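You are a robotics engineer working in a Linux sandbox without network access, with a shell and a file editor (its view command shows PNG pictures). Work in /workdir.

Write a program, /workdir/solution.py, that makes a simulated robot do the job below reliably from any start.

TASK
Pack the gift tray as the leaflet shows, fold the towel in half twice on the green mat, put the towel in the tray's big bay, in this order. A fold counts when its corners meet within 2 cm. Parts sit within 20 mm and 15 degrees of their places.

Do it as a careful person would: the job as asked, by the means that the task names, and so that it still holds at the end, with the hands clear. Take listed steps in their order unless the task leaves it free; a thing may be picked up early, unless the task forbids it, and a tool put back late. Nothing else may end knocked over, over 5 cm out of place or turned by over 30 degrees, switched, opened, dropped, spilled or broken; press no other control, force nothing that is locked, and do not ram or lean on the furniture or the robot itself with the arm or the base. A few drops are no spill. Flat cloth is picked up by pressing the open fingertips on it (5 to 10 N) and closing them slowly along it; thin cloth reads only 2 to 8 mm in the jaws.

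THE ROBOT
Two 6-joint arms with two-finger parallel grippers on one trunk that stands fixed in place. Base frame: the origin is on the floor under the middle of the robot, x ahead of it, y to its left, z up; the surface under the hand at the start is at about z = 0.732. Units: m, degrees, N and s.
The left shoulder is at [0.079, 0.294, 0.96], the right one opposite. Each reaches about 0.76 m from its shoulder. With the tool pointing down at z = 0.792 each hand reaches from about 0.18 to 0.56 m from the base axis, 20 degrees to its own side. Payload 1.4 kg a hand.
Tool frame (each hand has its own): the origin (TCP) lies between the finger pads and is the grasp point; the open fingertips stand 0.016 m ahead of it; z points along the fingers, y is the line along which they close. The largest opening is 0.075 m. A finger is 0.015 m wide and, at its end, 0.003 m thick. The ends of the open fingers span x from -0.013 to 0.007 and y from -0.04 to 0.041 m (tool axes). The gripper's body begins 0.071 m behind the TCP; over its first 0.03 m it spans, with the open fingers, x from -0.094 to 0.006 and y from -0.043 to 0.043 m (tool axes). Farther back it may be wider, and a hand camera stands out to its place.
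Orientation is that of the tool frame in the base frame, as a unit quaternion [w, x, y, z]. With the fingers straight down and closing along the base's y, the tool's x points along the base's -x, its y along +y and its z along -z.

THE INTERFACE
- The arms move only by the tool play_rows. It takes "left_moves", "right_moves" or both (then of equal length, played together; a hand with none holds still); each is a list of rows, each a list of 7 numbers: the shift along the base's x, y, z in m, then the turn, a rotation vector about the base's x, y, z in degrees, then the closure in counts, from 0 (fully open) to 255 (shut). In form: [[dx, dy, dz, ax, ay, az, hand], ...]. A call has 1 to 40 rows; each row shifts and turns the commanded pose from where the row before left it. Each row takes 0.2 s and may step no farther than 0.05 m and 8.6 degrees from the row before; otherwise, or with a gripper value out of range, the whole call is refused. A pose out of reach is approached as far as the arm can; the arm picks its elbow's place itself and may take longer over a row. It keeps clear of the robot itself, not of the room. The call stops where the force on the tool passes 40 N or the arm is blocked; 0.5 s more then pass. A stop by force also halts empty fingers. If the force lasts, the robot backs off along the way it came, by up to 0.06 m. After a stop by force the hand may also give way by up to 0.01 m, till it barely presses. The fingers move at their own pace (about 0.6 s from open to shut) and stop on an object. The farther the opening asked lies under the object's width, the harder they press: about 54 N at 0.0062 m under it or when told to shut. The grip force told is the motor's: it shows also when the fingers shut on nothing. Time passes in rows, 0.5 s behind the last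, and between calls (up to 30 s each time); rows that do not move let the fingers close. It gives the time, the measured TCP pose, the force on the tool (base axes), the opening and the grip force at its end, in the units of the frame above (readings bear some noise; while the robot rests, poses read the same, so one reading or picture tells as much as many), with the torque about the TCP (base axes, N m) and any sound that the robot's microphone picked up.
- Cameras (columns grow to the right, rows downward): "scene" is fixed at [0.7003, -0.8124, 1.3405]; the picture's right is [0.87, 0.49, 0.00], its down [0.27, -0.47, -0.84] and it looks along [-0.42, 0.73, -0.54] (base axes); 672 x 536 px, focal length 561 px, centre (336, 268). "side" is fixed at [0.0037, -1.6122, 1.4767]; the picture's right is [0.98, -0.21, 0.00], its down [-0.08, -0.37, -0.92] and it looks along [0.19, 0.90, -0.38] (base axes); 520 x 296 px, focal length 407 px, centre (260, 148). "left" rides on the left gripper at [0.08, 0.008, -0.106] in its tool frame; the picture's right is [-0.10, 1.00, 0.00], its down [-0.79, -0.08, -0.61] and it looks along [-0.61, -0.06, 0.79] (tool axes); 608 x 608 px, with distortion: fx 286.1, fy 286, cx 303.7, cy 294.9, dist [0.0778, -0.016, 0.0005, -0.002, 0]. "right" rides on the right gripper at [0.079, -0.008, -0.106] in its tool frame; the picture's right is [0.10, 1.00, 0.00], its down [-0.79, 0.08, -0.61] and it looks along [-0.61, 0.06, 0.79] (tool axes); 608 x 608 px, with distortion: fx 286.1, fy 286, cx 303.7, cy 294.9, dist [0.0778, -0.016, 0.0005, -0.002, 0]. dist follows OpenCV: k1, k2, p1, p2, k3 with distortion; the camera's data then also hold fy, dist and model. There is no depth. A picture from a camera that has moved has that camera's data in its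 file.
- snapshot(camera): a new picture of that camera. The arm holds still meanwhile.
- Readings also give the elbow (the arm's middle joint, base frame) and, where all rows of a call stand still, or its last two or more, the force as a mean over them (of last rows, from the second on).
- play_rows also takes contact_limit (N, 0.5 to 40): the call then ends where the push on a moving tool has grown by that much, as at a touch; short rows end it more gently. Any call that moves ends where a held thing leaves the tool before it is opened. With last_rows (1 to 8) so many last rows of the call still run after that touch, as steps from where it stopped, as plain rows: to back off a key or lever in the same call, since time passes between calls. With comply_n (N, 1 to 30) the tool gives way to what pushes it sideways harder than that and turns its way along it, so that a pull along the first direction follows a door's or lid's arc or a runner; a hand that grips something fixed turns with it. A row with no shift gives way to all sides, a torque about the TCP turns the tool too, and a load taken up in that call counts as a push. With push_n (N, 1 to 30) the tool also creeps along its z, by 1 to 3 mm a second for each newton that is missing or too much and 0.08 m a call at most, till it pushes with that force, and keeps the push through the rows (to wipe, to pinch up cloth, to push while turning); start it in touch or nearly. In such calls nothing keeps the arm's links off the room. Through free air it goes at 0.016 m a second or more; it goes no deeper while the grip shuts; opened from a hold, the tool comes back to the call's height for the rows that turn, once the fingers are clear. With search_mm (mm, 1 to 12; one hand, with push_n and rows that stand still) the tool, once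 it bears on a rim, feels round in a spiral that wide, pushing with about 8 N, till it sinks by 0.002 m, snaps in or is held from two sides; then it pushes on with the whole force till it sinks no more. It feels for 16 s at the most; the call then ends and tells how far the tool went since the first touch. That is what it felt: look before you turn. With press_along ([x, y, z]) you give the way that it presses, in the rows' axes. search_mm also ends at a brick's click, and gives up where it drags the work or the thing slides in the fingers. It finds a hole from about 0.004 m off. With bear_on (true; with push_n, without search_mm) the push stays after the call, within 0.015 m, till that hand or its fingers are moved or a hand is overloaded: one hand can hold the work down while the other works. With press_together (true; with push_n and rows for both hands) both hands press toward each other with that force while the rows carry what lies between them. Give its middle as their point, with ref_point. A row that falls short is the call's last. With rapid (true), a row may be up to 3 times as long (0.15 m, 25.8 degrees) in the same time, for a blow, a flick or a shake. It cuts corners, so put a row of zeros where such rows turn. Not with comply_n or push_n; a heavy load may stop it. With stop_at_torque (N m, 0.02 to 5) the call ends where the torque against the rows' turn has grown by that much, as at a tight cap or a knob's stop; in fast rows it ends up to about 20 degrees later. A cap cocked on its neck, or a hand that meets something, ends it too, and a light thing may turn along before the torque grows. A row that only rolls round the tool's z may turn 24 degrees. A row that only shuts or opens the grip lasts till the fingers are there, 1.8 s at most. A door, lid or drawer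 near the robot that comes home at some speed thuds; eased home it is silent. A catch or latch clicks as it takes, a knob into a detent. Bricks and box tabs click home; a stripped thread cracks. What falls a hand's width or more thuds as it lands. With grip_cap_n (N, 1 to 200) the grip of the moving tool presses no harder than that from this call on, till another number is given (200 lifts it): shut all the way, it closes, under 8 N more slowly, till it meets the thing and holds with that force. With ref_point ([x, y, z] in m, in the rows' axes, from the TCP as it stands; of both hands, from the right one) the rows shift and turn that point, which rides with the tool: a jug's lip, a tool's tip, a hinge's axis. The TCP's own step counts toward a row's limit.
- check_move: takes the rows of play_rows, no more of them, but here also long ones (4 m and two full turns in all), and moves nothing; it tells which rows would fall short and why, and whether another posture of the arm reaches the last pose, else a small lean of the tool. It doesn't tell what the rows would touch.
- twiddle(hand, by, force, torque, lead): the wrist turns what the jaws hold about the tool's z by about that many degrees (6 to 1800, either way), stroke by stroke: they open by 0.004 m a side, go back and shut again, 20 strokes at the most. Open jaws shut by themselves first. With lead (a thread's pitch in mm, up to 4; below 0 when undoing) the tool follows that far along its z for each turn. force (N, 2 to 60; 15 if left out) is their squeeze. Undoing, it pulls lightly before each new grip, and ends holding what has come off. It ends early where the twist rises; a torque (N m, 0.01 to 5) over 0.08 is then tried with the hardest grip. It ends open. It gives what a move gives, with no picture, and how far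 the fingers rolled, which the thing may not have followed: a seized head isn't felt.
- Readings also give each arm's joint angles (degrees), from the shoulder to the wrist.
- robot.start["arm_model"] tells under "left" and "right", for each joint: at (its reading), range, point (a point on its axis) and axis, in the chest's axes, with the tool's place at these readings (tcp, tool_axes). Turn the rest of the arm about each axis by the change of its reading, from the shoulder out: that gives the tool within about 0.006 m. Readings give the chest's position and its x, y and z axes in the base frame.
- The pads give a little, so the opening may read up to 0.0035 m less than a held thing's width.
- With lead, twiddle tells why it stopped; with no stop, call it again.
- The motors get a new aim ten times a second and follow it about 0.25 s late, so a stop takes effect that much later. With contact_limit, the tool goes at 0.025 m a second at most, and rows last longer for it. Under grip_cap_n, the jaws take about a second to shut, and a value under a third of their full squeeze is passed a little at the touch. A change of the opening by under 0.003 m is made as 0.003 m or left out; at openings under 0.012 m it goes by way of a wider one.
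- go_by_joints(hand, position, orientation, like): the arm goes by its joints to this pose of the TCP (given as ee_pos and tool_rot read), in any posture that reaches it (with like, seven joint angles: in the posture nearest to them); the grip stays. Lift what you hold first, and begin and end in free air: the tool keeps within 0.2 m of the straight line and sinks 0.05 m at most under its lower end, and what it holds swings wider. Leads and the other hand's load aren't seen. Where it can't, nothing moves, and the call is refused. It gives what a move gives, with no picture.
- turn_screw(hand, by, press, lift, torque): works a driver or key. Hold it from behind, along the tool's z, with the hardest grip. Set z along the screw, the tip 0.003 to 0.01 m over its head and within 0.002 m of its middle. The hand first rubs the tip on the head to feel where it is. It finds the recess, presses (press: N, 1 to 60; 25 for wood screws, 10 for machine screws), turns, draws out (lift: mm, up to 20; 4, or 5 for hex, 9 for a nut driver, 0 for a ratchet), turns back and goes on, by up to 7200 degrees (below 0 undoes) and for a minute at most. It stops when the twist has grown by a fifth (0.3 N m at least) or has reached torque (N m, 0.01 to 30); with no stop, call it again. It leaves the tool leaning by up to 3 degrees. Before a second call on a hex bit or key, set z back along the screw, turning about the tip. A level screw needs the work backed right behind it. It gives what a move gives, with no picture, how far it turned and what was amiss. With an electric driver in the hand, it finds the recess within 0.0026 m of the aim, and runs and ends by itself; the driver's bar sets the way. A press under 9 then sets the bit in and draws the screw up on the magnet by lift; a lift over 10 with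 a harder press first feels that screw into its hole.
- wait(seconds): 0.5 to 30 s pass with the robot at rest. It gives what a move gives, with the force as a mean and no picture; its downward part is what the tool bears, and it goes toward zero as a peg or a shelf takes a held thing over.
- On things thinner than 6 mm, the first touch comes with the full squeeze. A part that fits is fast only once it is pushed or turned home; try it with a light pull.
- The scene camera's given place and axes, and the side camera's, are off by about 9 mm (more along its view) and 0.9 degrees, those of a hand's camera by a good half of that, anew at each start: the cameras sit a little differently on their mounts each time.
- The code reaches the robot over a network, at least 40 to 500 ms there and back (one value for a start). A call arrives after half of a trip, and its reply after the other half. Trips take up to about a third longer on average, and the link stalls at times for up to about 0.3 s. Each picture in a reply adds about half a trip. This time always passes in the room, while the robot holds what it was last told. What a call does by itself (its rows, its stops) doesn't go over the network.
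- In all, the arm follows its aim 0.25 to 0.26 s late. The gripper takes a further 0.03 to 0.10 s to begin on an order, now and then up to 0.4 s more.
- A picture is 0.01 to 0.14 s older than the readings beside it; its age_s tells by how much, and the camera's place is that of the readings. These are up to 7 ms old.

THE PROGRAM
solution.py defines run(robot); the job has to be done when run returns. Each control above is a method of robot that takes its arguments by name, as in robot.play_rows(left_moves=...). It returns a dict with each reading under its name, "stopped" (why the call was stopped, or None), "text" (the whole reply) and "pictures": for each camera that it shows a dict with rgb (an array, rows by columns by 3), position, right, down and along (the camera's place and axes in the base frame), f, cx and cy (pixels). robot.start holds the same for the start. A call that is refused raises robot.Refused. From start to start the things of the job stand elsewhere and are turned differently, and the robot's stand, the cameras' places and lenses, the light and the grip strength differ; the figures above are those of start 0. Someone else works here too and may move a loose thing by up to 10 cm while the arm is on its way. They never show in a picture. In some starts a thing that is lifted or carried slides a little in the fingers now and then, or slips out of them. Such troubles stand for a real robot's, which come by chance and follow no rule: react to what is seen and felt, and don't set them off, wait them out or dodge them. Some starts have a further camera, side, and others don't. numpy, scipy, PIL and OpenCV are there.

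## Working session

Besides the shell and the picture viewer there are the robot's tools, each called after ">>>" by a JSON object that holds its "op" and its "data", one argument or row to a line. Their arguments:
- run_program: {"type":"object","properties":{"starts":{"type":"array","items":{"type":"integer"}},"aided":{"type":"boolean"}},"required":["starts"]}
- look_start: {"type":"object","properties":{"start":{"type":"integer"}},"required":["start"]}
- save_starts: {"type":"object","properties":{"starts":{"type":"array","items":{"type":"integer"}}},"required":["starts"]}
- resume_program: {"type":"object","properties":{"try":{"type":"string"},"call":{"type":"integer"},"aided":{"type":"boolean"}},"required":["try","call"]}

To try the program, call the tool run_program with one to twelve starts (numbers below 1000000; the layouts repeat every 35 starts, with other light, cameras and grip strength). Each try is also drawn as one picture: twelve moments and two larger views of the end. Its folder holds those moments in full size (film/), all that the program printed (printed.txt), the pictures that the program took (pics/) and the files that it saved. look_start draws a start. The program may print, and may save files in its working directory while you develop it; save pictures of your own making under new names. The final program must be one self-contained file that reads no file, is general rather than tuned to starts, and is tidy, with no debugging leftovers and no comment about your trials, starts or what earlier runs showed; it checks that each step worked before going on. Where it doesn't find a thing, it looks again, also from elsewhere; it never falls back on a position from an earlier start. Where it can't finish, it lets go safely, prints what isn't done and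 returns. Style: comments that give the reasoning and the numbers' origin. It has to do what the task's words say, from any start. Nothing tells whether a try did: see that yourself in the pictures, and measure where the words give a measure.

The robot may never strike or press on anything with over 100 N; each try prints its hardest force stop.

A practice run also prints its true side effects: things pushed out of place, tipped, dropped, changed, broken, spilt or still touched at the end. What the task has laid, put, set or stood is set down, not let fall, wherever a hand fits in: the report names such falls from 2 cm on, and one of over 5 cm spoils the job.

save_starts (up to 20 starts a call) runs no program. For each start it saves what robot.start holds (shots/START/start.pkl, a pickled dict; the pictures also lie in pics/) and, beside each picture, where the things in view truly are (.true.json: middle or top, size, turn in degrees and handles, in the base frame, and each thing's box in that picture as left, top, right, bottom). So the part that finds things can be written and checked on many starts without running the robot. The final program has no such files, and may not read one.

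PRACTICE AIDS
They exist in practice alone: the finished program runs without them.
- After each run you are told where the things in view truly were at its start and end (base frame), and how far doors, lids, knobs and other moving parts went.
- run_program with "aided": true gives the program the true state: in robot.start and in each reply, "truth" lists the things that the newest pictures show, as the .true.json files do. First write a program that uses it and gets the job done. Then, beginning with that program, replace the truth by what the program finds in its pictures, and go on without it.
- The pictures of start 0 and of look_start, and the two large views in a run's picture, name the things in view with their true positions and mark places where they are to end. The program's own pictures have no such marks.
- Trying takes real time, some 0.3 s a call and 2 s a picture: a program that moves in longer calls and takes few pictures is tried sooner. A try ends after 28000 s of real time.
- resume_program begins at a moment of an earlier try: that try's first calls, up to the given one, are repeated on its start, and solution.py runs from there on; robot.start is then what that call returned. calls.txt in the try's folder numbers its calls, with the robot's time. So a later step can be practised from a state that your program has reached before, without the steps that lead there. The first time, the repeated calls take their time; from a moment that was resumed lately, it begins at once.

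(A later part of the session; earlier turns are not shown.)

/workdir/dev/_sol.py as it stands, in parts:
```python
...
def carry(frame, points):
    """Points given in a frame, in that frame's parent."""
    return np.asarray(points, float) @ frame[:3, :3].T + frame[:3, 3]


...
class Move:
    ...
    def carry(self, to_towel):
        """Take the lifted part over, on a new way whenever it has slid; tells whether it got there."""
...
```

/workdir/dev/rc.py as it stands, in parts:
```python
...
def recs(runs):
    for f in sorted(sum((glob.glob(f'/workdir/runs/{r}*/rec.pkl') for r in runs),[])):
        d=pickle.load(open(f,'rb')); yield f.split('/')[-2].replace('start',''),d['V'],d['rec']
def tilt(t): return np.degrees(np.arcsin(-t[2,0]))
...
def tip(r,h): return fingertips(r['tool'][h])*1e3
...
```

View /workdir/pics/m.png

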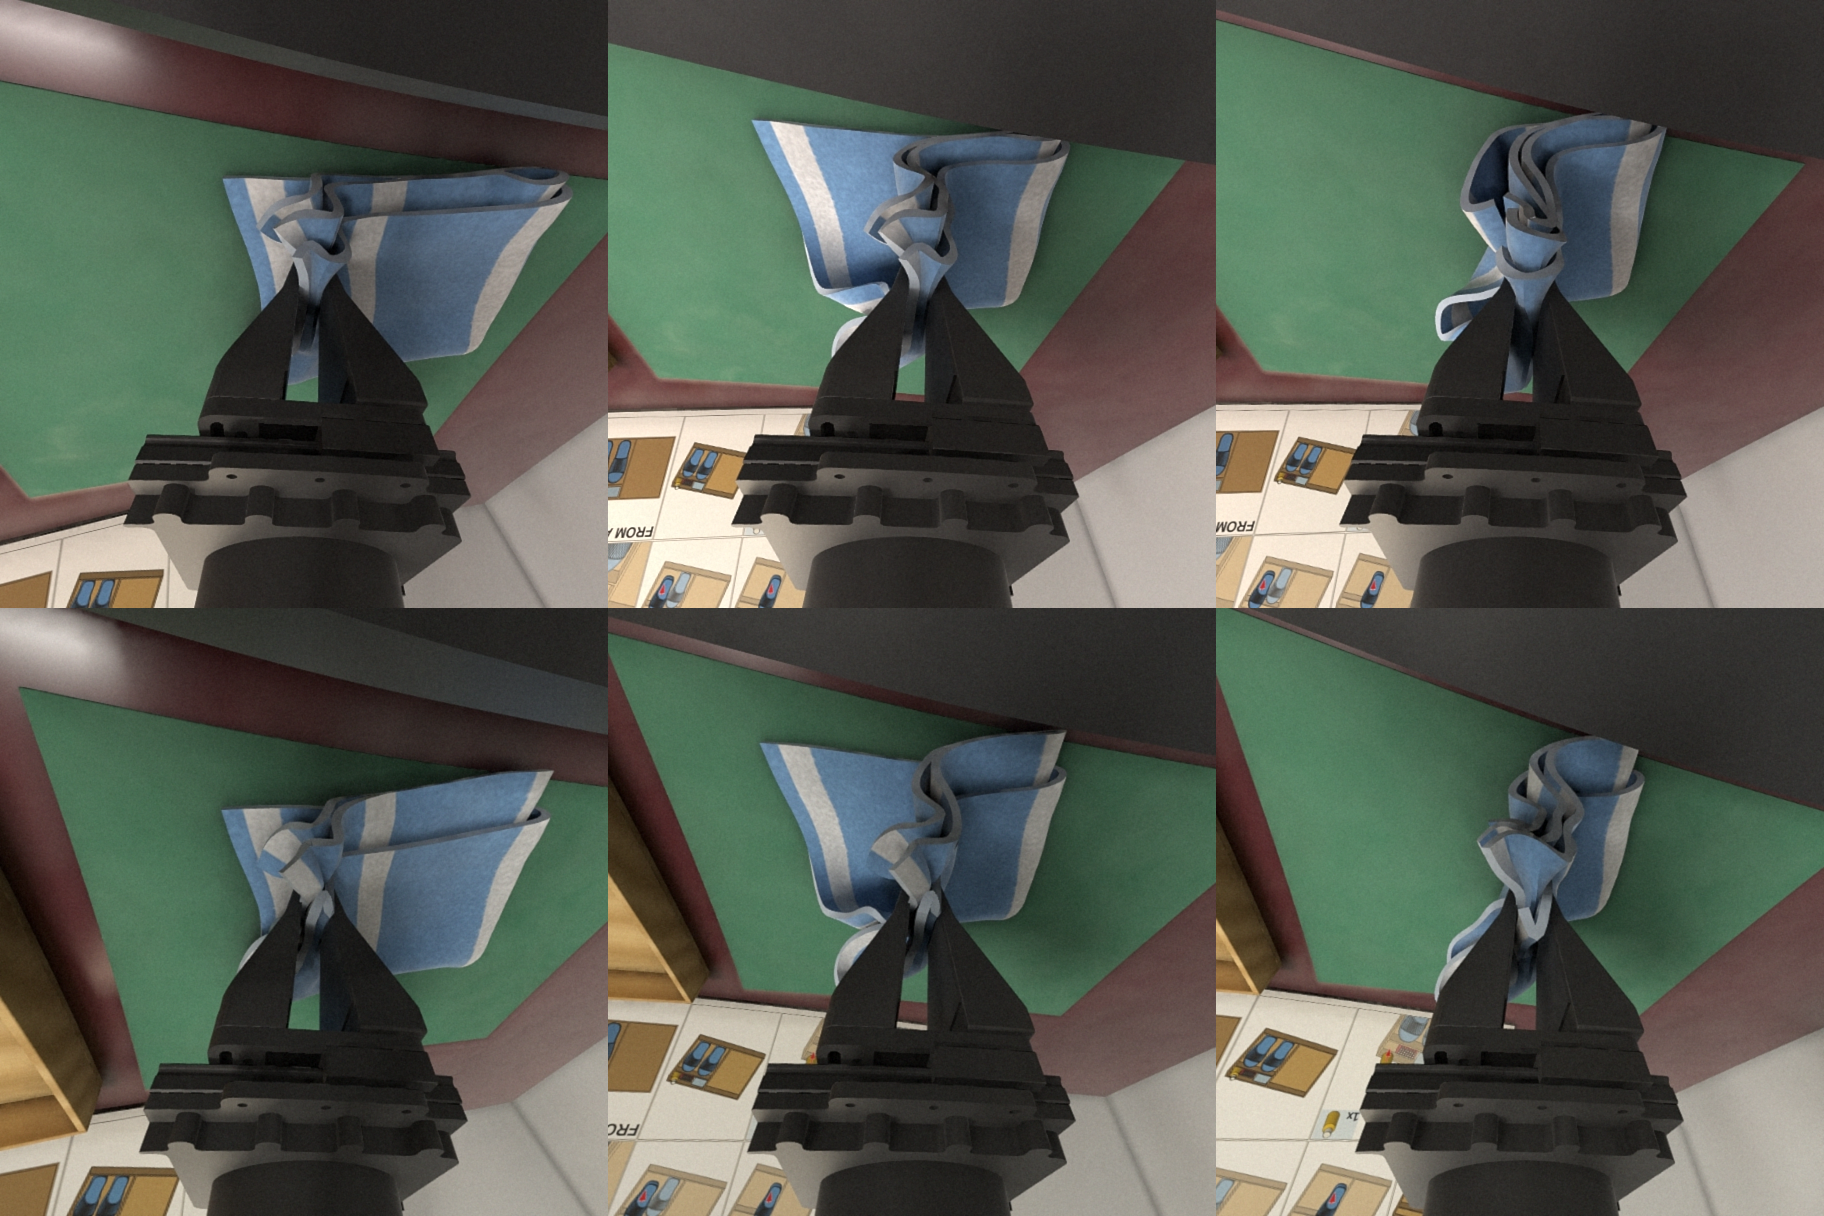

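```bash
cd /workdir/dev && cat > t_s4.py <<'E'
from rc import *
for n,V,R in recs(sys.argv[2:]):
    L=int(sys.argv[1])
    for k,r in enumerate(R):
        if r['kind']=='pressed' and r['layers']==L:
            h=list(r['tool'])[-1]; S=[q for q in R[k+1:k+3] if q['kind']=='shut']; p=next((q for q in R[k:] if q['kind']=='pinched'),None)
            if p is None or r['w'][h]<.03: continue
            t=r['tool'][h]; o=r['w'][h]; tips=[carry(t,(.003,s*o/2,.016))[2]*1e3 for s in(-1,1)]
            print(n,'tilt %2.0f'%tilt(t),'J',r['J'][h].round().astype(int),'tips z %.1f %.1f'%tuple(sorted(tips)),'F',r['F'][h],'stop' if S[0]['stopped'] else '    ','F',S[0]['F'][h],'move',(tip(S[0],h)-tip(r,h)).round(),'w %.1f %.1f'%(S[0]['w'][h]*1e3,p['w'][h]*1e3),'z',(p['truth'][:,2]*1e3).round() if p['ok'] else 'FAIL')
E
python3 t_s4.py 4 036 037 038 039 040 041 | cut -c1-200
```

```text
036_104 tilt -0 J [ 16  24 137  17  81  18] tips z -2.9 10.5 F [-2.5 -1.   7.8] stop F [ 3.  -0.6  1.1] move [-2. 10.  5.] w 16.7 9.9 z [30. 32. 37. 80.]
036_104 tilt -0 J [ 17  24 136  18  81  15] tips z -0.6 12.3 F [-2.9 -0.9  8.4]      F [-0.7  0.5  7.6] move [ 0. 11.  2.] w 14.3 12.9 z [34. 32. 35. 68.]
036_70 tilt -0 J [  4  21 142  15  78   7] tips z -3.8 9.8 F [-2.   1.1 10.5] stop F [-2.2 -0.5  4.1] move [-1. -3.  2.] w 44.1 10.7 z [32. 31. 30. 76.]
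036_70 tilt -1 J [  3  20 142  16  78   6] tips z 1.3 9.6 F [-2.2 -0.5  4.1]      F [-0.8  0.9 12.2] move [ 2. 13. -0.] w 11.3 10.7 z [32. 31. 30. 76.]
036_73 tilt -0 J [ 41  32 121  19  79  42] tips z -3.6 9.9 F [-1.2 -2.8  7.1] stop F [ 0.7 -0.8  2.8] move [-1. -1.  4.] w 46.6 10.6 z [34. 51. 45. 83.]
036_73 tilt -1 J [ 41  32 120  20  78  41] tips z 2.5 11.0 F [ 0.7 -0.8  2.8]      F [-1.9 -1.9  9.9] move [ 1. 14.  0.] w 12.5 10.6 z [34. 51. 45. 83.]
036_77 tilt  8 J [ 13  32 121  16  80   8] tips z -3.0 10.3 F [-2.4 -1.5  7.6] stop F [ 0.7 -1.2  1.3] move [ 0. -2.  3.] w 45.5 9.9 z [24. 29. 39. 71.]
036_77 tilt  7 J [ 12  31 121  18  79   8] tips z 2.4 10.8 F [ 0.7 -1.2  1.3]      F [-1.5 -1.4 11.3] move [ 0. 10.  1.] w 10.9 9.9 z [24. 29. 39. 71.]
036_81 tilt -0 J [ 27  25 134  17  80  23] tips z -1.4 11.8 F [-1.  -1.   8.6] stop F [ 0.8 -0.2  1.8] move [-1. -2.  1.] w 45.4 12.6 z [30. 34. 26. 81.]
036_81 tilt -1 J [ 26  25 134  18  80  23] tips z 2.6 10.4 F [ 0.8 -0.2  1.8]      F [-1.7 -1.4 11.5] move [ 1. 13.  2.] w 13.0 12.6 z [30. 34. 26. 81.]
036_86 tilt  8 J [ 12  26 131  15  79  19] tips z -2.2 12.0 F [-2.7 -0.4  9.4] stop F [ 0.8 -0.3  0.3] move [ 0. -5.  2.] w 40.3 74.8 z FAIL
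036_86 tilt  7 J [ 11  26 131  16  78  18] tips z 2.7 10.4 F [ 0.8 -0.3  0.3]      F [ 0.2 -0.2 10.3] move [ 3. 11.  1.] w 9.9 74.8 z FAIL
036_86 tilt  8 J [ 12  27 130  16  79  15] tips z -2.6 10.6 F [-2.  -1.   8.7]      F [-0.9 -0.3  9.8] move [ 2. 11.  4.] w 12.6 12.5 z [31. 37. 32. 78.]
036_89 tilt  7 J [17 44 98 31 83 22] tips z -1.9 11.5 F [-3.2 -0.1  5.7] stop F [ 0.1 -1.1  1.2] move [ 1. -5.  3.] w 41.8 10.5 z [25. 33. 39. 71.]
036_89 tilt  7 J [16 44 98 32 82 21] tips z 4.0 12.1 F [ 0.1 -1.1  1.2]      F [-1.4 -1.1  9.5] move [ 5. 10. -0.] w 11.1 10.5 z [25. 33. 39. 71.]
036_91 tilt  8 J [11 44 98 31 80  6] tips z -1.9 11.8 F [-1.1 -0.8  6.6] stop F [ 0.5 -0.7  0.2] move [ 0. -3.  3.] w 53.3 10.1 z [42. 42. 49. 75.]
036_91 tilt  7 J [10 44 98 32 80  6] tips z 2.8 13.1 F [ 0.5 -0.7  0.2]      F [-2.4  0.4  9.4] move [ 5. 10. -1.] w 10.8 10.1 z [42. 42. 49. 75.]
036_91 tilt  8 J [10 45 97 32 80  4] tips z -2.4 11.4 F [-2.4 -0.5  7.5]      F [0.2 0.4 7.3] move [1. 7. 2.] w 11.3 10.8 z [45. 39. 47. 82.]
036_93 tilt  8 J [24 47 93 29 83 22] tips z -2.2 10.8 F [-3.4 -1.   6.9] stop F [ 0.4 -0.6  1.9] move [ 1. -3.  3.] w 53.2 10.5 z [35. 39. 27. 70.]
036_93 tilt  7 J [23 46 93 30 82 21] tips z 2.2 12.1 F [ 0.4 -0.6  1.9]      F [ 0.4  0.6 10.3] move [ 4. 11.  0.] w 10.9 10.5 z [35. 39. 27. 70.]
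036_96 tilt  7 J [ 22  34 117  17  84  20] tips z -3.1 10.1 F [-2.1 -1.1  6.9] stop F [ 0.2 -0.7  1.2] move [ 1. -3.  2.] w 49.5 11.7 z [26. 32. 46. 71.]
036_96 tilt  7 J [ 21  34 117  18  84  20] tips z 1.5 10.4 F [ 0.2 -0.7  1.2]      F [-2.2  0.5 10.1] move [ 3. 11.  1.] w 12.1 11.7 z [26. 32. 46. 71.]
037_105 tilt  4 J [ 41  33 118  31  98  40] tips z -0.7 12.7 F [-1.9 -2.8  7.6] stop F [-0.5  1.   2.6] move [ -1. -24.   4.] w 12.8 12.6 z [ 3.  9. 15. 20.]
037_105 tilt  0 J [ 42  36 113  35  96  39] tips z -0.5 13.0 F [-2.5 -2.4  6.7]      F [0.6 3.6 6.5] move [ -1. -26.   4.] w 12.8 12.8 z [ 3.  9. 16. 20.]
037_105 tilt  4 J [ 48  40 106  40 102  44] tips z 0.1 13.0 F [-1.5 -2.2  6.4]      F [0.6 2.2 5.7] move [  1. -12.   1.] w 9.4 75.0 z FAIL
037_105 tilt  4 J [ 46  38 109  37 100  42] tips z 0.0 13.3 F [-0.9 -0.7  6.2]      F [1.7 1.2 7.1] move [  3. -19.   4.] w 12.4 12.2 z [ 3.  9. 16. 19.]
037_106 tilt  8 J [ 42  40 106  37 107  41] tips z -0.5 12.4 F [-0.9 -0.8  7. ]      F [1.4 2.1 5.6] move [  4. -13.   4.] w 8.4 75.1 z FAIL
037_106 tilt  8 J [ 42  41 104  38 107  43] tips z -0.7 12.3 F [-2.8 -1.8  7.4] stop F [-0.2  0.5  2. ] move [ -0. -10.   3.] w 21.3 74.8 z FAIL
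037_106 tilt  8 J [ 43  41 103  38 107  42] tips z -0.4 12.5 F [-3.2 -2.   6.7] stop F [-0.7  0.2  1.9] move [ -1. -12.   4.] w 13.2 10.0 z [ 3.  9. 14. 20.]
037_107 tilt  8 J [ 45  45  96  42 105  48] tips z -0.4 12.7 F [-1.9 -1.4  7.4]      F [ 0.2 -0.2  8.3] move [ -1. -12.   3.] w 12.6 12.1 z [ 3.  9. 15. 22.]
037_107 tilt  8 J [ 45  44  96  40 104  47] tips z -0.2 13.4 F [-1.3 -1.7  6.3]      F [0.4 2.6 5.8] move [  2. -23.   4.] w 12.4 12.2 z [ 3.  5.  6. 20.]
037_107 tilt  8 J [ 46  47  91  44 105  50] tips z 0.1 12.8 F [-0.4 -1.2  5.3]      F [-1.7 -2.8  6.7] move [ -2. -11.   1.] w 12.2 11.9 z [ 3. 10. 12. 21.]
037_110 tilt  8 J [ 47  67  52  63 100  43] tips z 0.0 12.9 F [-2.  -0.6  4. ] stop F [-0.9 -0.9  0.8] move [  2. -18.   5.] w 21.7 11.0 z [ 3.  9. 14. 26.]
037_110 tilt 12 J [ 49  71  44  67 105  47] tips z 0.4 13.2 F [-4.6 -5.9  6.2] stop F [-0.2 -0.2  1.1] move [  1. -18.   3.] w 19.2 10.8 z [ 3.  7. 11. 23.]
037_110 tilt  8 J [ 46  71  44  68 100  51] tips z 0.1 12.9 F [2.5 2.3 4.8] stop F [-1.1 -0.2  0.5] move [ -1. -20.   5.] w 21.7 12.2 z [ 3.  9. 13. 24.]
037_112 tilt  8 J [ 41  51  84  46 103  40] tips z -0.6 12.5 F [-3.6 -2.4  8. ]      F [-1.4 -1.9  7.7] move [-1. -8.  3.] w 11.0 10.8 z [ 3. 11. 18. 22.]
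037_112 tilt  8 J [ 42  58  70  56 105  46] tips z -0.6 12.4 F [-1.7 -2.   6.9] stop F [-0.1  0.2  1.2] move [ -2. -12.   5.] w 13.2 74.6 z FAIL
037_112 tilt  8 J [ 41  55  75  51 103  44] tips z 0.0 12.6 F [-2.  -1.8  4.9] stop F [ 0.4 -0.6  0.6] move [ -2. -17.   4.] w 15.6 10.8 z [ 3. 10. 18. 22.]
037_116 tilt -4 J [55 54 81 59 96 51] tips z -0.7 12.3 F [-1.9 -2.3  5.2]      F [1.6 3.6 5.2] move [  1. -13.   4.] w 9.2 74.8 z FAIL
037_116 tilt -4 J [56 55 78 61 96 52] tips z -0.6 12.8 F [-1.7 -2.6  5.3] stop F [ 0.  -0.1  0.5] move [ -1. -12.   6.] w 13.5 74.8 z FAIL
037_116 tilt -4 J [56 57 74 62 95 52] tips z -0.3 12.9 F [-1.2 -3.4  4.7]      F [0.9 3.3 5.7] move [ -1. -14.   4.] w 9.2 75.1 z FAIL
037_116 tilt -4 J [56 58 72 64 95 52] tips z -0.0 13.3 F [-1.2 -2.3  3.7]      F [1.  3.8 5.1] move [ -1. -11.   4.] w 9.5 74.8 z FAIL
037_116 tilt -4 J [56 59 69 65 95 54] tips z -0.2 13.0 F [-2.7 -2.3  5.3] stop F [ 3.5  6.5 -0.3] move [-1. -9.  4.] w 14.0 74.8 z FAIL
037_123 tilt  8 J [ 35  46  94  42 105  34] tips z 0.1 13.3 F [-2.8 -0.6  5.9]      F [-0.1 -0.8  6. ] move [ -0. -11.   1.] w 13.0 12.7 z [ 3.  9. 14. 21.]
037_123 tilt  8 J [ 37  53  81  51 107  41] tips z 0.6 13.5 F [-3.3 -2.2  5.6]      F [-0.5  0.6  3.8] move [ -1. -14.   1.] w 10.2 10.2 z [ 3.  9. 10. 18.]
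037_123 tilt  8 J [ 35  50  85  48 105  39] tips z 0.3 13.2 F [-2.2 -0.6  6.6]      F [0.6 3.6 5.5] move [ -1. -18.   2.] w 12.7 12.4 z [ 3.  5.  7. 16.]
037_124 tilt  8 J [ 38  72  43  69 103  38] tips z -0.8 12.3 F [-0.8 -0.2  4.9]      F [0.8 3.1 5.5] move [  1. -23.   4.] w 12.4 12.4 z [ 3. 11. 17. 24.]
037_124 tilt 16 J [ 42  70  47  63 110  42] tips z 0.6 13.1 F [-3.6 -3.   4.5]      F [-0.9 -0.6  4.8] move [ 1. -9. -0.] w 11.6 11.6 z [ 3. 14. 15. 22.]
037_124 tilt 12 J [ 40  70  46  65 106  41] tips z -0.2 13.2 F [-2.  -1.2  4.5]      F [0.3 2.4 3.9] move [  6. -23.   3.] w 11.2 11.2 z [ 3. 13.  9. 22.]
037_126 tilt  8 J [ 34  62  62  57 102  32] tips z -0.2 12.9 F [-0.8  0.8  5.4] stop F [-0.4  0.3  1.3] move [ -0. -20.   5.] w 19.5 12.7 z [ 3.  9. 13. 22.]
037_126 tilt  8 J [ 36  66  54  63 105  34] tips z 0.4 13.6 F [4.4 3.7 3. ]      F [2.2 3.7 3.1] move [  0. -19.  -0.] w 12.7 12.5 z [ 3. 10. 11. 19.]
037_126 tilt  8 J [ 37  67  53  64 104  37] tips z 0.3 13.4 F [3.9 3.4 4.2]      F [2.3 1.5 4.8] move [  0. -10.   1.] w 13.0 12.5 z [ 3. 10.  6. 18.]
037_131 tilt  8 J [ 46  58  68  54 106  46] tips z -0.8 11.9 F [-1.7 -1.2  4.6]      F [0.6 1.6 6. ] move [ -1. -12.   1.] w 11.2 10.9 z [ 3.  9. 14. 22.]
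037_131 tilt  8 J [ 45  63  60  60 106  48] tips z -1.1 12.1 F [-2.2 -0.4  5.8] stop F [-0.2  0.4  1.3] move [  0. -11.   4.] w 22.0 10.9 z [ 3.  9.  3. 18.]
037_131 tilt  8 J [ 47  66  54  64 108  51] tips z -0.2 12.6 F [-2.2 -2.3  4.6] stop F [0.1 0.4 1.5] move [ -2. -11.   5.] w 17.1 10.5 z [ 3. 11. 13. 22.]
038_105 tilt  3 J [ 25  22 135  18  90  22] tips z 8.8 9.1 F [-1.2 -1.1 10.2]      F [-1.7 -1.  12.2] move [1. 2. 1.] w 15.2 14.8 z [ 3.  8.  7. 19.]
038_106 tilt  4 J [ 23  30 121  24  92  22] tips z 9.6 9.7 F [-2.6 -1.4 10.5]      F [-1.  -1.8  9.9] move [2. 3. 2.] w 15.1 14.6 z [ 3.  9. 13. 22.]
038_107 tilt  4 J [ 38  32 118  27  87 -52] tips z 10.2 10.4 F [-1.7 -1.2  9.5] stop F [-3.7 -2.3  4.7] move [ 3. -1.  2.] w 41.0 13.9 z [ 3.  9. 15. 20.]
038_107 tilt  3 J [ 38  31 118  27  88 -52] tips z 11.9 12.4 F [-3.7 -2.3  4.7]      F [-1.  -0.9 13. ] move [ 2.  0. -3.] w 14.6 13.9 z [ 3.  9. 15. 20.]
038_107 tilt  9 J [ 32  48  87  47  78 -53] tips z 6.2 18.7 F [-0.5 -0.9  7.3] stop F [-0.3  1.   1.9] move [-12.  -2.   3.] w 14.6 8.6 z [ 3.  8. 14. 19.]
038_107 tilt  4 J [ 35  36 109  30  92  29] tips z 12.2 12.5 F [-1.  -0.7  9.4]      F [-1.3  0.   7.4] move [-1.  0. -2.] w 12.2 12.1 z [ 3. 10.  7.  3.]
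038_108 tilt  4 J [ 59  45  92  38  85 -33] tips z 11.2 11.4 F [-1.5 -1.3  6.7] stop F [0.2 0.  1.7] move [ 1. -0.  2.] w 38.3 15.7 z [ 3.  8. 13. 22.]
038_108 tilt  4 J [ 59  45  92  38  85 -33] tips z 13.2 13.5 F [0.2 0.  1.7] stop F [-0.1  0.1  1.4] move [-1.  1.  1.] w 25.7 15.7 z [ 3.  8. 13. 22.]
038_110 tilt  4 J [ 42  52  80  47  84 -50] tips z 10.9 11.2 F [-2.4 -2.5  6.4]      F [-0.6  0.   6.3] move [ 3.  1. -0.] w 13.9 13.7 z [ 3.  8. 11. 19.]
038_110 tilt 13 J [ 34  68  48  66  72 -58] tips z 3.1 15.7 F [1.  0.7 4.8] stop F [1.4 0.9 1.1] move [-14.  -3.   5.] w 26.0 10.8 z [ 3.  6. 10. 19.]
038_110 tilt  4 J [37 56 72 50 90 33] tips z 13.7 13.7 F [-1.8 -0.4  7.1] stop F [0.4 0.3 2.4] move [-1.  2.  2.] w 39.1 15.8 z [ 3.  9. 14. 21.]
038_110 tilt  4 J [38 56 72 51 89 33] tips z 15.7 15.9 F [0.4 0.3 2.4] stop F [0.5 0.1 1.3] move [0. 2. 1.] w 24.5 15.8 z [ 3.  9. 14. 21.]
038_112 tilt  8 J [ 24  49  88  49  78 -72] tips z -0.8 12.4 F [-4.5 -3.4  6.8]      F [-0.5 -0.6  7. ] move [-10.  -4.   1.] w 10.8 10.6 z [ 3.  9. 14. 21.]
038_112 tilt  4 J [ 35  44  96  37  85 -60] tips z 11.8 12.4 F [-1.5 -0.6  8.3] stop F [-0.3  0.   1.5] move [ 5. -0.  3.] w 33.6 16.0 z [ 4.  4.  7. 11.]
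038_112 tilt  4 J [ 35  44  95  37  86 -60] tips z 14.4 15.2 F [-0.3  0.   1.5] stop F [ 0.2 -0.6  1.2] move [1. 0. 1.] w 24.6 16.0 z [ 4.  4.  7. 11.]
038_116 tilt  4 J [ 43  31 119  26  92  39] tips z 10.5 10.8 F [-1.7 -1.2  9.3]      F [-1.9 -0.9  8.8] move [ 1.  4. -0.] w 13.5 13.2 z [ 3. 10.  3. 32.]
038_117 tilt  4 J [49 50 81 43 95 49] tips z 11.3 11.4 F [-0.7 -1.8  5.7]      F [-3.3 -1.   6.3] move [1. 2. 0.] w 13.7 13.3 z [ 3. 11. 15. 23.]
038_123 tilt  8 J [ 29  25 132  11  87 -63] tips z 0.7 13.9 F [-2.6 -1.4  9.2] stop F [ 0.  -0.3  1.5] move [15.  1.  2.] w 26.0 12.7 z [ 9. 13.  8. 29.]
038_123 tilt  4 J [ 27  40 103  36  87 -56] tips z 10.9 11.1 F [-0.7  0.   8.2]      F [-1.6 -0.7  8.2] move [1. 0. 1.] w 15.5 15.2 z [20.  3.  5. 11.]
038_123 tilt  5 J [22 43 96 38 91 21] tips z 17.0 17.4 F [-1.3 -0.4 10.4]      F [ 2.5 -0.4  9.2] move [ 2. -4.  2.] w 13.6 13.0 z [ 3.  3.  4. 14.]
038_123 tilt  4 J [ 29  40 102  38  86 -59] tips z 15.3 15.5 F [-4.1 -2.7  9.3]      F [0.  0.6 9.1] move [-2. -3. -0.] w 17.0 16.7 z [ 8.  3.  3. 11.]
038_124 tilt  4 J [ 33  56  72  54  86 -58] tips z 10.9 11.2 F [-7.3 -3.6  8.4]      F [0.6 1.  7.4] move [ 4. -1.  2.] w 13.4 12.9 z [ 3.  9. 15. 20.]
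038_124 tilt 16 J [ 25  72  40  73  71 -62] tips z 2.6 15.7 F [-3.5 -0.9  5.1] stop F [1.5 0.7 1.5] move [-14.   1.   5.] w 29.9 13.4 z [ 3.  3.  3. 18.]
038_124 tilt  8 J [ 34  45  97  29  88 -62] tips z 0.5 15.2 F [-2.3 -0.2  5.4]      F [1.7 1.3 4.8] move [14.  3.  4.] w 10.5 10.2 z [ 3.  3.  7. 59.]
038_124 tilt 16 J [ 23  69  48  64  71 -47] tips z 1.0 13.8 F [-1.3 -0.8  5.1]      F [-5.4 -1.7  5.9] move [-14.   3.   5.] w 12.6 12.2 z [ 3.  3.  3. 32.]
039_140 tilt  4 J [ 35  22 135  20  85 -58] tips z 10.0 10.3 F [1.6 3.2 7. ]      F [-1.2 -1.2  9.5] move [6. 1. 1.] w 13.0 12.4 z [ 3.  8. 15. 18.]
039_140 tilt  4 J [ 25  20 138  17  89  20] tips z 11.1 11.1 F [-1.7 -1.6  8.4]      F [-0.2 -0.5 11.3] move [ 0. -0.  1.] w 14.6 14.4 z [ 3.  3. 13. 30.]
039_140 tilt  4 J [ 25  20 138  17  90  32] tips z 9.9 10.0 F [-1.7 -1.2  9.3]      F [-1.8  0.1  8.5] move [ 1.  4. -0.] w 15.0 14.8 z [ 3.  3. 14. 26.]
039_140 tilt  4 J [ 26  20 138  17  90  29] tips z 10.0 10.1 F [-1.  -1.   8.7] stop F [ 0.5 -0.5  3.2] move [0. 4. 2.] w 37.2 16.4 z [ 3.  3. 10. 21.]
039_140 tilt  3 J [ 26  20 137  18  89  30] tips z 11.6 12.2 F [ 0.5 -0.5  3.2]      F [-1.   0.1 12. ] move [ 1.  2. -3.] w 16.8 16.4 z [ 3.  3. 10. 21.]
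039_141 tilt  4 J [ 16  27 127  21  91  13] tips z 9.3 9.3 F [-0.9  0.1  7.5]      F [-0.1  0.6  8.8] move [2. 2. 1.] w 11.3 11.1 z [ 8. 15. 18. 30.]
039_141 tilt  4 J [ 21  31 120  24  92  24] tips z 9.4 9.5 F [-1.7 -0.2  8.5]      F [0.3 0.2 8.8] move [1. 3. 2.] w 12.8 12.6 z [12. 17. 15. 30.]
039_141 tilt  4 J [ 31  30 121  26  87 -62] tips z 9.7 10.0 F [-3.1 -2.5  9.6]      F [-0.3  1.4  8.2] move [6. 1. 1.] w 14.5 14.3 z [ 3.  7. 14. 17.]
039_141 tilt  4 J [ 23  28 125  22  91  20] tips z 10.9 11.2 F [-1.8 -1.   8.5]      F [-1.4 -1.1  8.7] move [ 0. -2. -0.] w 17.2 17.0 z [21. 13.  7. 24.]
039_142 tilt  4 J [ 27  28 125  23  92  28] tips z 9.9 10.0 F [-0.8 -0.4  8.4]      F [-0.3 -1.1  8.6] move [ 1.  3. -0.] w 13.3 13.0 z [ 9. 12. 17. 32.]
039_142 tilt  4 J [ 30  31 119  26  93  36] tips z 10.1 10.3 F [-2.8 -0.5  8. ] stop F [-0.3 -0.7  1.8] move [-0.  1.  3.] w 58.1 16.0 z [ 6.  7. 10. 22.]
039_142 tilt  4 J [ 30  31 118  27  93  36] tips z 13.0 13.2 F [-0.3 -0.7  1.8] stop F [1.4 0.8 2.2] move [ 1.  3. -0.] w 32.2 16.0 z [ 6.  7. 10. 22.]
039_142 tilt  4 J [ 30  31 118  27  92  36] tips z 12.9 13.3 F [1.4 0.8 2.2]      F [-2.3 -1.7  0.6] move [-1. -2. 14.] w 16.0 16.0 z [ 6.  7. 10. 22.]
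039_142 tilt  4 J [ 41  35 111  30  88 -51] tips z 13.4 14.1 F [-0.9 -1.4  7.9] stop F [-0.1 -0.4  2.9] move [-4. -2.  2.] w 37.3 12.8 z [ 3.  3.  8. 14.]
039_142 tilt  4 J [ 41  35 111  32  87 -51] tips z 15.4 15.6 F [-0.1 -0.4  2.9] stop F [ 1.1 -0.1  1.4] move [ 4.  1. -1.] w 20.7 12.8 z [ 3.  3.  8. 14.]
039_142 tilt  4 J [ 30  34 114  28  92  29] tips z 11.5 11.8 F [-1.7 -1.2  7.8]      F [1.3 0.6 7.1] move [ 2.  7. -0.] w 17.1 16.7 z [16. 10. 15. 37.]
039_143 tilt  4 J [ 50  40 102  34  90  48] tips z 11.0 11.1 F [-3.  -3.8  8.4]      F [0.1 0.9 8.6] move [2. 5. 3.] w 14.7 14.3 z [ 3.  8. 13. 26.]
039_145 tilt  4 J [ 44  51  82  45  85 -48] tips z 11.5 11.8 F [-2.2 -1.4  5.7]      F [0.  0.4 5.9] move [0. 1. 0.] w 13.3 12.5 z [ 3.  9. 13. 19.]
039_145 tilt  5 J [34 51 80 46 90 33] tips z 16.8 17.2 F [-2.  -2.   7.6]      F [3.8 2.3 5.5] move [-1.  2. -1.] w 10.3 10.3 z [ 3.  8. 13. 19.]
039_145 tilt  4 J [37 50 83 44 90 42] tips z 11.3 12.0 F [-1.3 -1.2  5.3] stop F [-0.2  0.5  1.2] move [1. 2. 1.] w 26.2 12.9 z [ 3. 22.  3.  3.]
039_145 tilt  4 J [35 54 76 48 90 44] tips z 13.3 13.7 F [4.3 2.3 5.7]      F [-0.8  0.2  4.6] move [ 4. 10. -1.] w 17.9 17.9 z [ 3. 28.  3.  3.]
039_147 tilt  4 J [ 33  38 106  33  85 -59] tips z 11.4 11.4 F [-3.6 -2.8  7.1]      F [-0.4 -0.6  7.8] move [ 4.  0. -0.] w 13.6 13.1 z [ 3.  7. 11. 22.]
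039_147 tilt  4 J [ 27  37 107  30  90  22] tips z 13.0 13.3 F [-1.1 -1.4  7. ]      F [-1.2 -1.   7. ] move [-0.  6. -0.] w 17.9 17.8 z [ 7.  8.  7. 21.]
039_147 tilt  5 J [ 25  38 106  30  90  26] tips z 14.0 14.5 F [-0.4 -2.   8.8] stop F [0.1 0.7 2. ] move [-1.  4.  1.] w 41.0 17.8 z [ 4.  3.  5. 13.]
039_147 tilt  4 J [ 25  38 106  31  90  27] tips z 15.3 16.1 F [0.1 0.7 2. ]      F [-0.1 -0.4 10.4] move [ 1.  2. -3.] w 18.2 17.8 z [ 4.  3.  5. 13.]
039_152 tilt  4 J [48 41 99 34 95 48] tips z 11.2 11.2 F [-1.4 -3.2  6.6] stop F [-1.2  0.   1.3] move [1. 2. 4.] w 35.2 12.3 z [ 3.  8. 14. 22.]
039_152 tilt  4 J [48 41 99 35 94 48] tips z 14.8 15.0 F [-1.2  0.   1.3]      F [-1.4 -0.2 12.2] move [ 1.  3. -5.] w 13.1 12.3 z [ 3.  8. 14. 22.]
039_152 tilt  4 J [51 51 80 44 95 47] tips z 11.0 11.1 F [-2.3 -3.7  7.3] stop F [0.  0.4 1. ] move [-0. 11.  3.] w 36.5 18.6 z [14.  8.  3. 11.]
039_152 tilt  4 J [52 51 79 43 93 47] tips z 12.8 14.4 F [0.  0.4 1. ]      F [-1.2 -2.9 12.1] move [ 0.  1. -4.] w 19.1 18.6 z [14.  8.  3. 11.]
039_158 tilt  4 J [ 14  34 115  29  91  11] tips z 10.5 10.5 F [-2.1  0.1  8.5] stop F [ 0.1 -0.8  1.7] move [-1.  2.  2.] w 36.5 13.0 z [16. 23. 24. 32.]
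039_158 tilt  4 J [ 14  33 115  29  90  11] tips z 12.1 12.5 F [ 0.1 -0.8  1.7] stop F [0.4 0.1 2.9] move [1. 0. 0.] w 18.9 13.0 z [16. 23. 24. 32.]
039_158 tilt  4 J [ 28  40 103  37  86 -63] tips z 10.9 10.9 F [-3.  -1.5  7.3]      F [-2.7 -1.5  6.8] move [ 4. -1.  0.] w 13.3 13.0 z [ 3.  5.  6. 16.]
039_158 tilt  4 J [ 17  41 101  36  91  16] tips z 15.0 15.4 F [-3.   0.8  9.7]      F [0.9 0.4 8.1] move [-0.  5.  0.] w 21.8 21.2 z [21.  4.  5. 22.]
039_159 tilt  4 J [ 34  56  72  54  87 -58] tips z 11.8 12.0 F [-1.1 -0.4  5.9]      F [-4.  -2.6  7. ] move [ 2.  1. -0.] w 9.6 9.3 z [ 3.  9. 17. 20.]
039_159 tilt  4 J [29 55 74 51 92 33] tips z 12.3 12.5 F [2.1 0.8 5.8]      F [0.1 0.3 6.4] move [ 2. -0.  0.] w 12.5 12.2 z [ 3. 21. 11. 13.]
039_159 tilt  4 J [27 58 68 54 92 31] tips z 15.5 15.7 F [-8.2 -4.9  8. ]      F [-1.   0.6  6. ] move [2. 4. 0.] w 17.6 17.3 z [ 6. 25.  3.  9.]
039_159 tilt  5 J [28 54 78 48 92 31] tips z 8.5 9.2 F [-1.8 -0.7  5.1]      F [-1.7 -0.7  5.7] move [1. 6. 1.] w 17.6 17.0 z [32. 27.  4.  3.]
039_161 tilt  4 J [19 50 84 45 91 14] tips z 11.7 11.7 F [-1.1 -0.6  6.9]      F [-2.8 -0.7  5.8] move [2. 2. 0.] w 16.4 16.1 z [ 6. 11. 13. 32.]
040_175 tilt -0 J [ 12  18 144  16  78   7] tips z 2.8 16.3 F [-1.2 -0.3  1.8]      F [ 0.3 -1.2  1.4] move [-6. 28.  4.] w 11.2 10.8 z [ 3. 25. 47. 56.]
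040_175 tilt  8 J [ 13  19 142   6  81  20] tips z -1.1 12.2 F [-3.3 -1.  10.8]      F [-0.8 -2.   5.9] move [ 3. 31.  4.] w 11.5 11.5 z [ 3.  6. 29. 70.]
040_175 tilt -0 J [ 14  21 141  13  79  22] tips z -1.5 11.8 F [-1.8 -1.1  9.3]      F [0.1 0.5 7.3] move [ 1. 11.  0.] w 10.8 10.4 z [ 3. 33. 35. 43.]
040_176 tilt  8 J [  9  24 134  11  82  12] tips z -0.9 12.2 F [-2.2 -1.   8.2] stop F [0.2 0.  2.6] move [ 1. 15.  3.] w 21.6 11.7 z [29. 31. 37. 64.]
040_176 tilt  8 J [ 14  26 131  11  82  16] tips z -0.6 12.9 F [-2.9 -0.3  8.9]      F [-0.2  0.7  6.5] move [ 2. 15.  1.] w 12.8 12.8 z [31. 24. 31. 74.]
040_176 tilt  9 J [ 12  26 132  12  81   9] tips z -0.9 12.4 F [-2.9 -0.2 10. ] stop F [-1.6 -0.8  2.6] move [-2. 25.  3.] w 22.2 11.9 z [33. 34. 35. 73.]
040_177 tilt  8 J [ 20  26 130  12  83  20] tips z -1.3 12.3 F [-2.  -1.2  7.9] stop F [-0.3  0.   1.9] move [-2. 21.  4.] w 22.6 11.7 z [29. 35. 43. 72.]
040_177 tilt  8 J [ 21  29 125  14  83  21] tips z -1.2 12.0 F [-3.3 -0.9  7.8]      F [-1.6 -3.5  6. ] move [-3. 29.  3.] w 11.3 10.9 z [ 3. 18. 35. 63.]
040_177 tilt  8 J [ 24  26 130  12  84  25] tips z -1.0 12.3 F [-2.8 -2.1  8.8] stop F [-0.5 -0.5  0.3] move [ 0. 26.  3.] w 14.8 74.9 z FAIL
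040_178 tilt -0 J [ 44  36 112  24  79  39] tips z -1.1 11.8 F [-1.6 -2.1  6.5] stop F [1.5 0.2 1.5] move [-1. 26.  6.] w 18.4 10.8 z [34. 48. 51. 79.]
040_178 tilt -0 J [ 45  37 111  23  80  48] tips z -1.5 11.9 F [-1.9 -2.6  7.3]      F [-0.9 -0.1  5.5] move [ 4. 19.  4.] w 12.8 12.4 z [26. 26. 38. 82.]
040_178 tilt  8 J [ 45  34 116  16  86  47] tips z -1.2 12.2 F [-3.6 -1.8  7.4]      F [-0.3  1.   6.1] move [ 3. 18.  4.] w 12.4 12.0 z [25. 19. 34. 84.]
040_180 tilt  8 J [ 30  38 109  22  82  28] tips z -0.3 13.0 F [-4.2 -2.6  6.4] stop F [-0.4 -1.   1.1] move [ 1. 23.  5.] w 18.4 11.6 z [30. 34. 46. 81.]
040_180 tilt  8 J [ 30  43 100  26  84  35] tips z -0.9 12.6 F [-2.2 -1.2  7. ] stop F [-0.8 -0.5  0.3] move [ 3. 15.  4.] w 26.3 13.8 z [24. 25. 36. 57.]
040_180 tilt  8 J [ 32  42 102  26  81  25] tips z -0.6 13.1 F [-1.9 -0.2  6.5]      F [-1.1  0.1  5.9] move [ 1. 13.  3.] w 13.3 13.1 z [27. 26. 37. 58.]
040_182 tilt  8 J [ 17  31 121  15  82  18] tips z -1.3 11.8 F [-3.6 -1.1  8.3]      F [-1.3  0.6  6.7] move [ 5. 15.  3.] w 12.1 11.7 z [30. 32. 41. 69.]
040_182 tilt  7 J [ 18  36 113  20  81  15] tips z -1.7 11.3 F [-3.  -0.6  6.9] stop F [ 0.3 -0.1  1.3] move [ 2. 24.  6.] w 21.9 12.8 z [30. 34. 43. 82.]
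040_182 tilt  8 J [ 18  36 112  20  81  13] tips z -1.4 11.7 F [-2.5 -1.   7.2] stop F [ 0.3 -1.5  2.4] move [ 0. 25.  7.] w 17.5 12.1 z [28. 34. 38. 76.]
040_187 tilt  8 J [ 43  37 110  18  90  46] tips z -0.7 12.8 F [-1.3 -1.7  8. ]      F [-0.9  0.8  4.1] move [ 3. 15.  1.] w 11.5 11.0 z [21. 28. 35. 72.]
040_187 tilt  8 J [ 47  39 106  19  91  52] tips z -0.3 14.0 F [-2.9 -3.7  7.2] stop F [ 0.6 -1.   1.7] move [ 4. 25.  7.] w 23.0 12.3 z [29. 27. 26. 52.]
040_187 tilt  8 J [ 45  38 108  19  90  45] tips z -1.0 12.3 F [-0.2 -1.3  6.5]      F [-1.8 -4.6  5.1] move [-0. 31.  6.] w 12.7 12.7 z [28. 35. 34. 53.]
040_193 tilt  8 J [  6  33 119  21  80   5] tips z -0.3 13.2 F [-1.5  0.8  8.1] stop F [-0.5 -0.6  0.9] move [-0. 26.  3.] w 21.9 13.1 z [19. 25. 37. 72.]
040_193 tilt  8 J [  9  35 114  22  81  12] tips z -0.6 12.7 F [-3.   0.2  7.2]      F [-0.2  1.3  6.2] move [ 3. 13.  1.] w 12.9 12.8 z [20. 26. 33. 73.]
040_193 tilt  8 J [ 10  36 113  24  81   9] tips z -0.4 12.8 F [-0.5 -1.4  7.2] stop F [-0.5  0.2  1.3] move [ 1. 12.  2.] w 28.9 11.6 z [19. 28. 31. 70.]
040_194 tilt  8 J [18 48 90 35 83 19] tips z -0.8 12.3 F [-2.7 -1.3  5.2]      F [-2.5 -3.8  6.1] move [ 0. 27.  3.] w 13.5 13.5 z [13. 20. 36. 71.]
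040_194 tilt  8 J [22 45 96 31 85 30] tips z -1.0 12.5 F [-4.3 -0.8  8.1]      F [-2.9  0.1  5.9] move [ 5. 14.  4.] w 10.5 10.3 z [20. 25. 43. 71.]
040_194 tilt  8 J [22 46 95 32 86 34] tips z -1.0 12.1 F [-6.2 -1.8  7.2]      F [-2.4 -3.2  4.6] move [ 9. 31.  4.] w 11.0 11.0 z [47. 52. 44. 78.]
040_209 tilt  4 J [ 21  23 137  15  82  17] tips z -1.7 11.6 F [-2.  -1.6  9.7]      F [-0.4  0.3  9.3] move [ 3. 14.  4.] w 11.9 11.6 z [26. 23. 48. 86.]
040_209 tilt  8 J [ 24  23 136  11  84  22] tips z -1.7 11.2 F [-2.5 -0.8  9. ] stop F [-0.1 -1.3  3.6] move [-0. 23.  4.] w 21.9 12.4 z [24. 23. 44. 67.]
040_209 tilt  7 J [ 25  23 136  11  85  23] tips z -1.6 11.4 F [-3.1 -1.7 10.7] stop F [ 0.6 -1.   2.9] move [-1. 28.  5.] w 15.1 11.9 z [34. 41. 40. 58.]
041_0 tilt  0 J [ 41  25 133  14  80  39] tips z 1.4 14.8 F [-0.9 -0.5  1.2] stop F [ 0.1 -0.2  2. ] move [-0.  6.  2.] w 18.3 11.2 z [ 3. 35. 44. 56.]
041_0 tilt -0 J [ 40  25 133  15  79  36] tips z 2.6 15.6 F [-0.6 -0.2  0.9] stop F [ 0.3 -0.9  1.1] move [3. 8. 2.] w 22.0 10.2 z [29. 30. 40. 42.]
041_11 tilt  0 J [ 41  27 129  17  81  38] tips z 2.1 15.4 F [ 0.1 -1.4 -0.2] stop F [1.2 0.7 2.1] move [1. 6. 2.] w 18.6 11.8 z [ 3. 22. 56. 61.]
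041_11 tilt  0 J [ 42  28 127  18  80  32] tips z 1.3 14.7 F [-0.4  0.5  1.2] stop F [ 0.5 -1.   2.1] move [-1.  4.  1.] w 26.4 12.4 z [16. 34. 51. 62.]
041_18 tilt  8 J [ 37  37 112  21  85  34] tips z -0.1 13.0 F [-3.6 -3.1  9. ]      F [-1.8 -0.2  7.4] move [ 4. 17.  5.] w 11.5 11.0 z [28. 33. 46. 58.]
041_21 tilt  8 J [38 50 86 34 85 33] tips z -0.6 12.4 F [-3.8 -4.   6.3]      F [-2.5 -0.3  4.7] move [ 3. 17.  5.] w 12.5 12.1 z [21. 19. 38. 72.]
041_29 tilt  8 J [ 39  37 110  18  85  36] tips z -1.6 11.9 F [-2.7 -3.   8.5]      F [-0.6  1.6  6.1] move [ 3. 15.  3.] w 11.8 11.3 z [24. 24. 44. 74.]
041_31 tilt  8 J [ 40  38 109  21  88  36] tips z -0.5 12.9 F [-2.1 -2.6  9.3] stop F [-1.2 -0.8  2.5] move [ 2. 15.  4.] w 22.5 12.3 z [25. 19. 38. 82.]
041_50 tilt  8 J [ 39  36 112  18  85  39] tips z -1.3 11.7 F [-0.7 -1.4  6.8]      F [-0.5  0.1  7.3] move [ 5. 15.  3.] w 12.0 11.6 z [16. 33. 44. 83.]
041_52 tilt  8 J [ 40  32 120  18  85  43] tips z -0.4 13.3 F [-2.2 -1.9  8.6]      F [-0.9 -0.1  6.1] move [ 4. 14.  2.] w 12.2 11.6 z [25. 35. 44. 82.]
```

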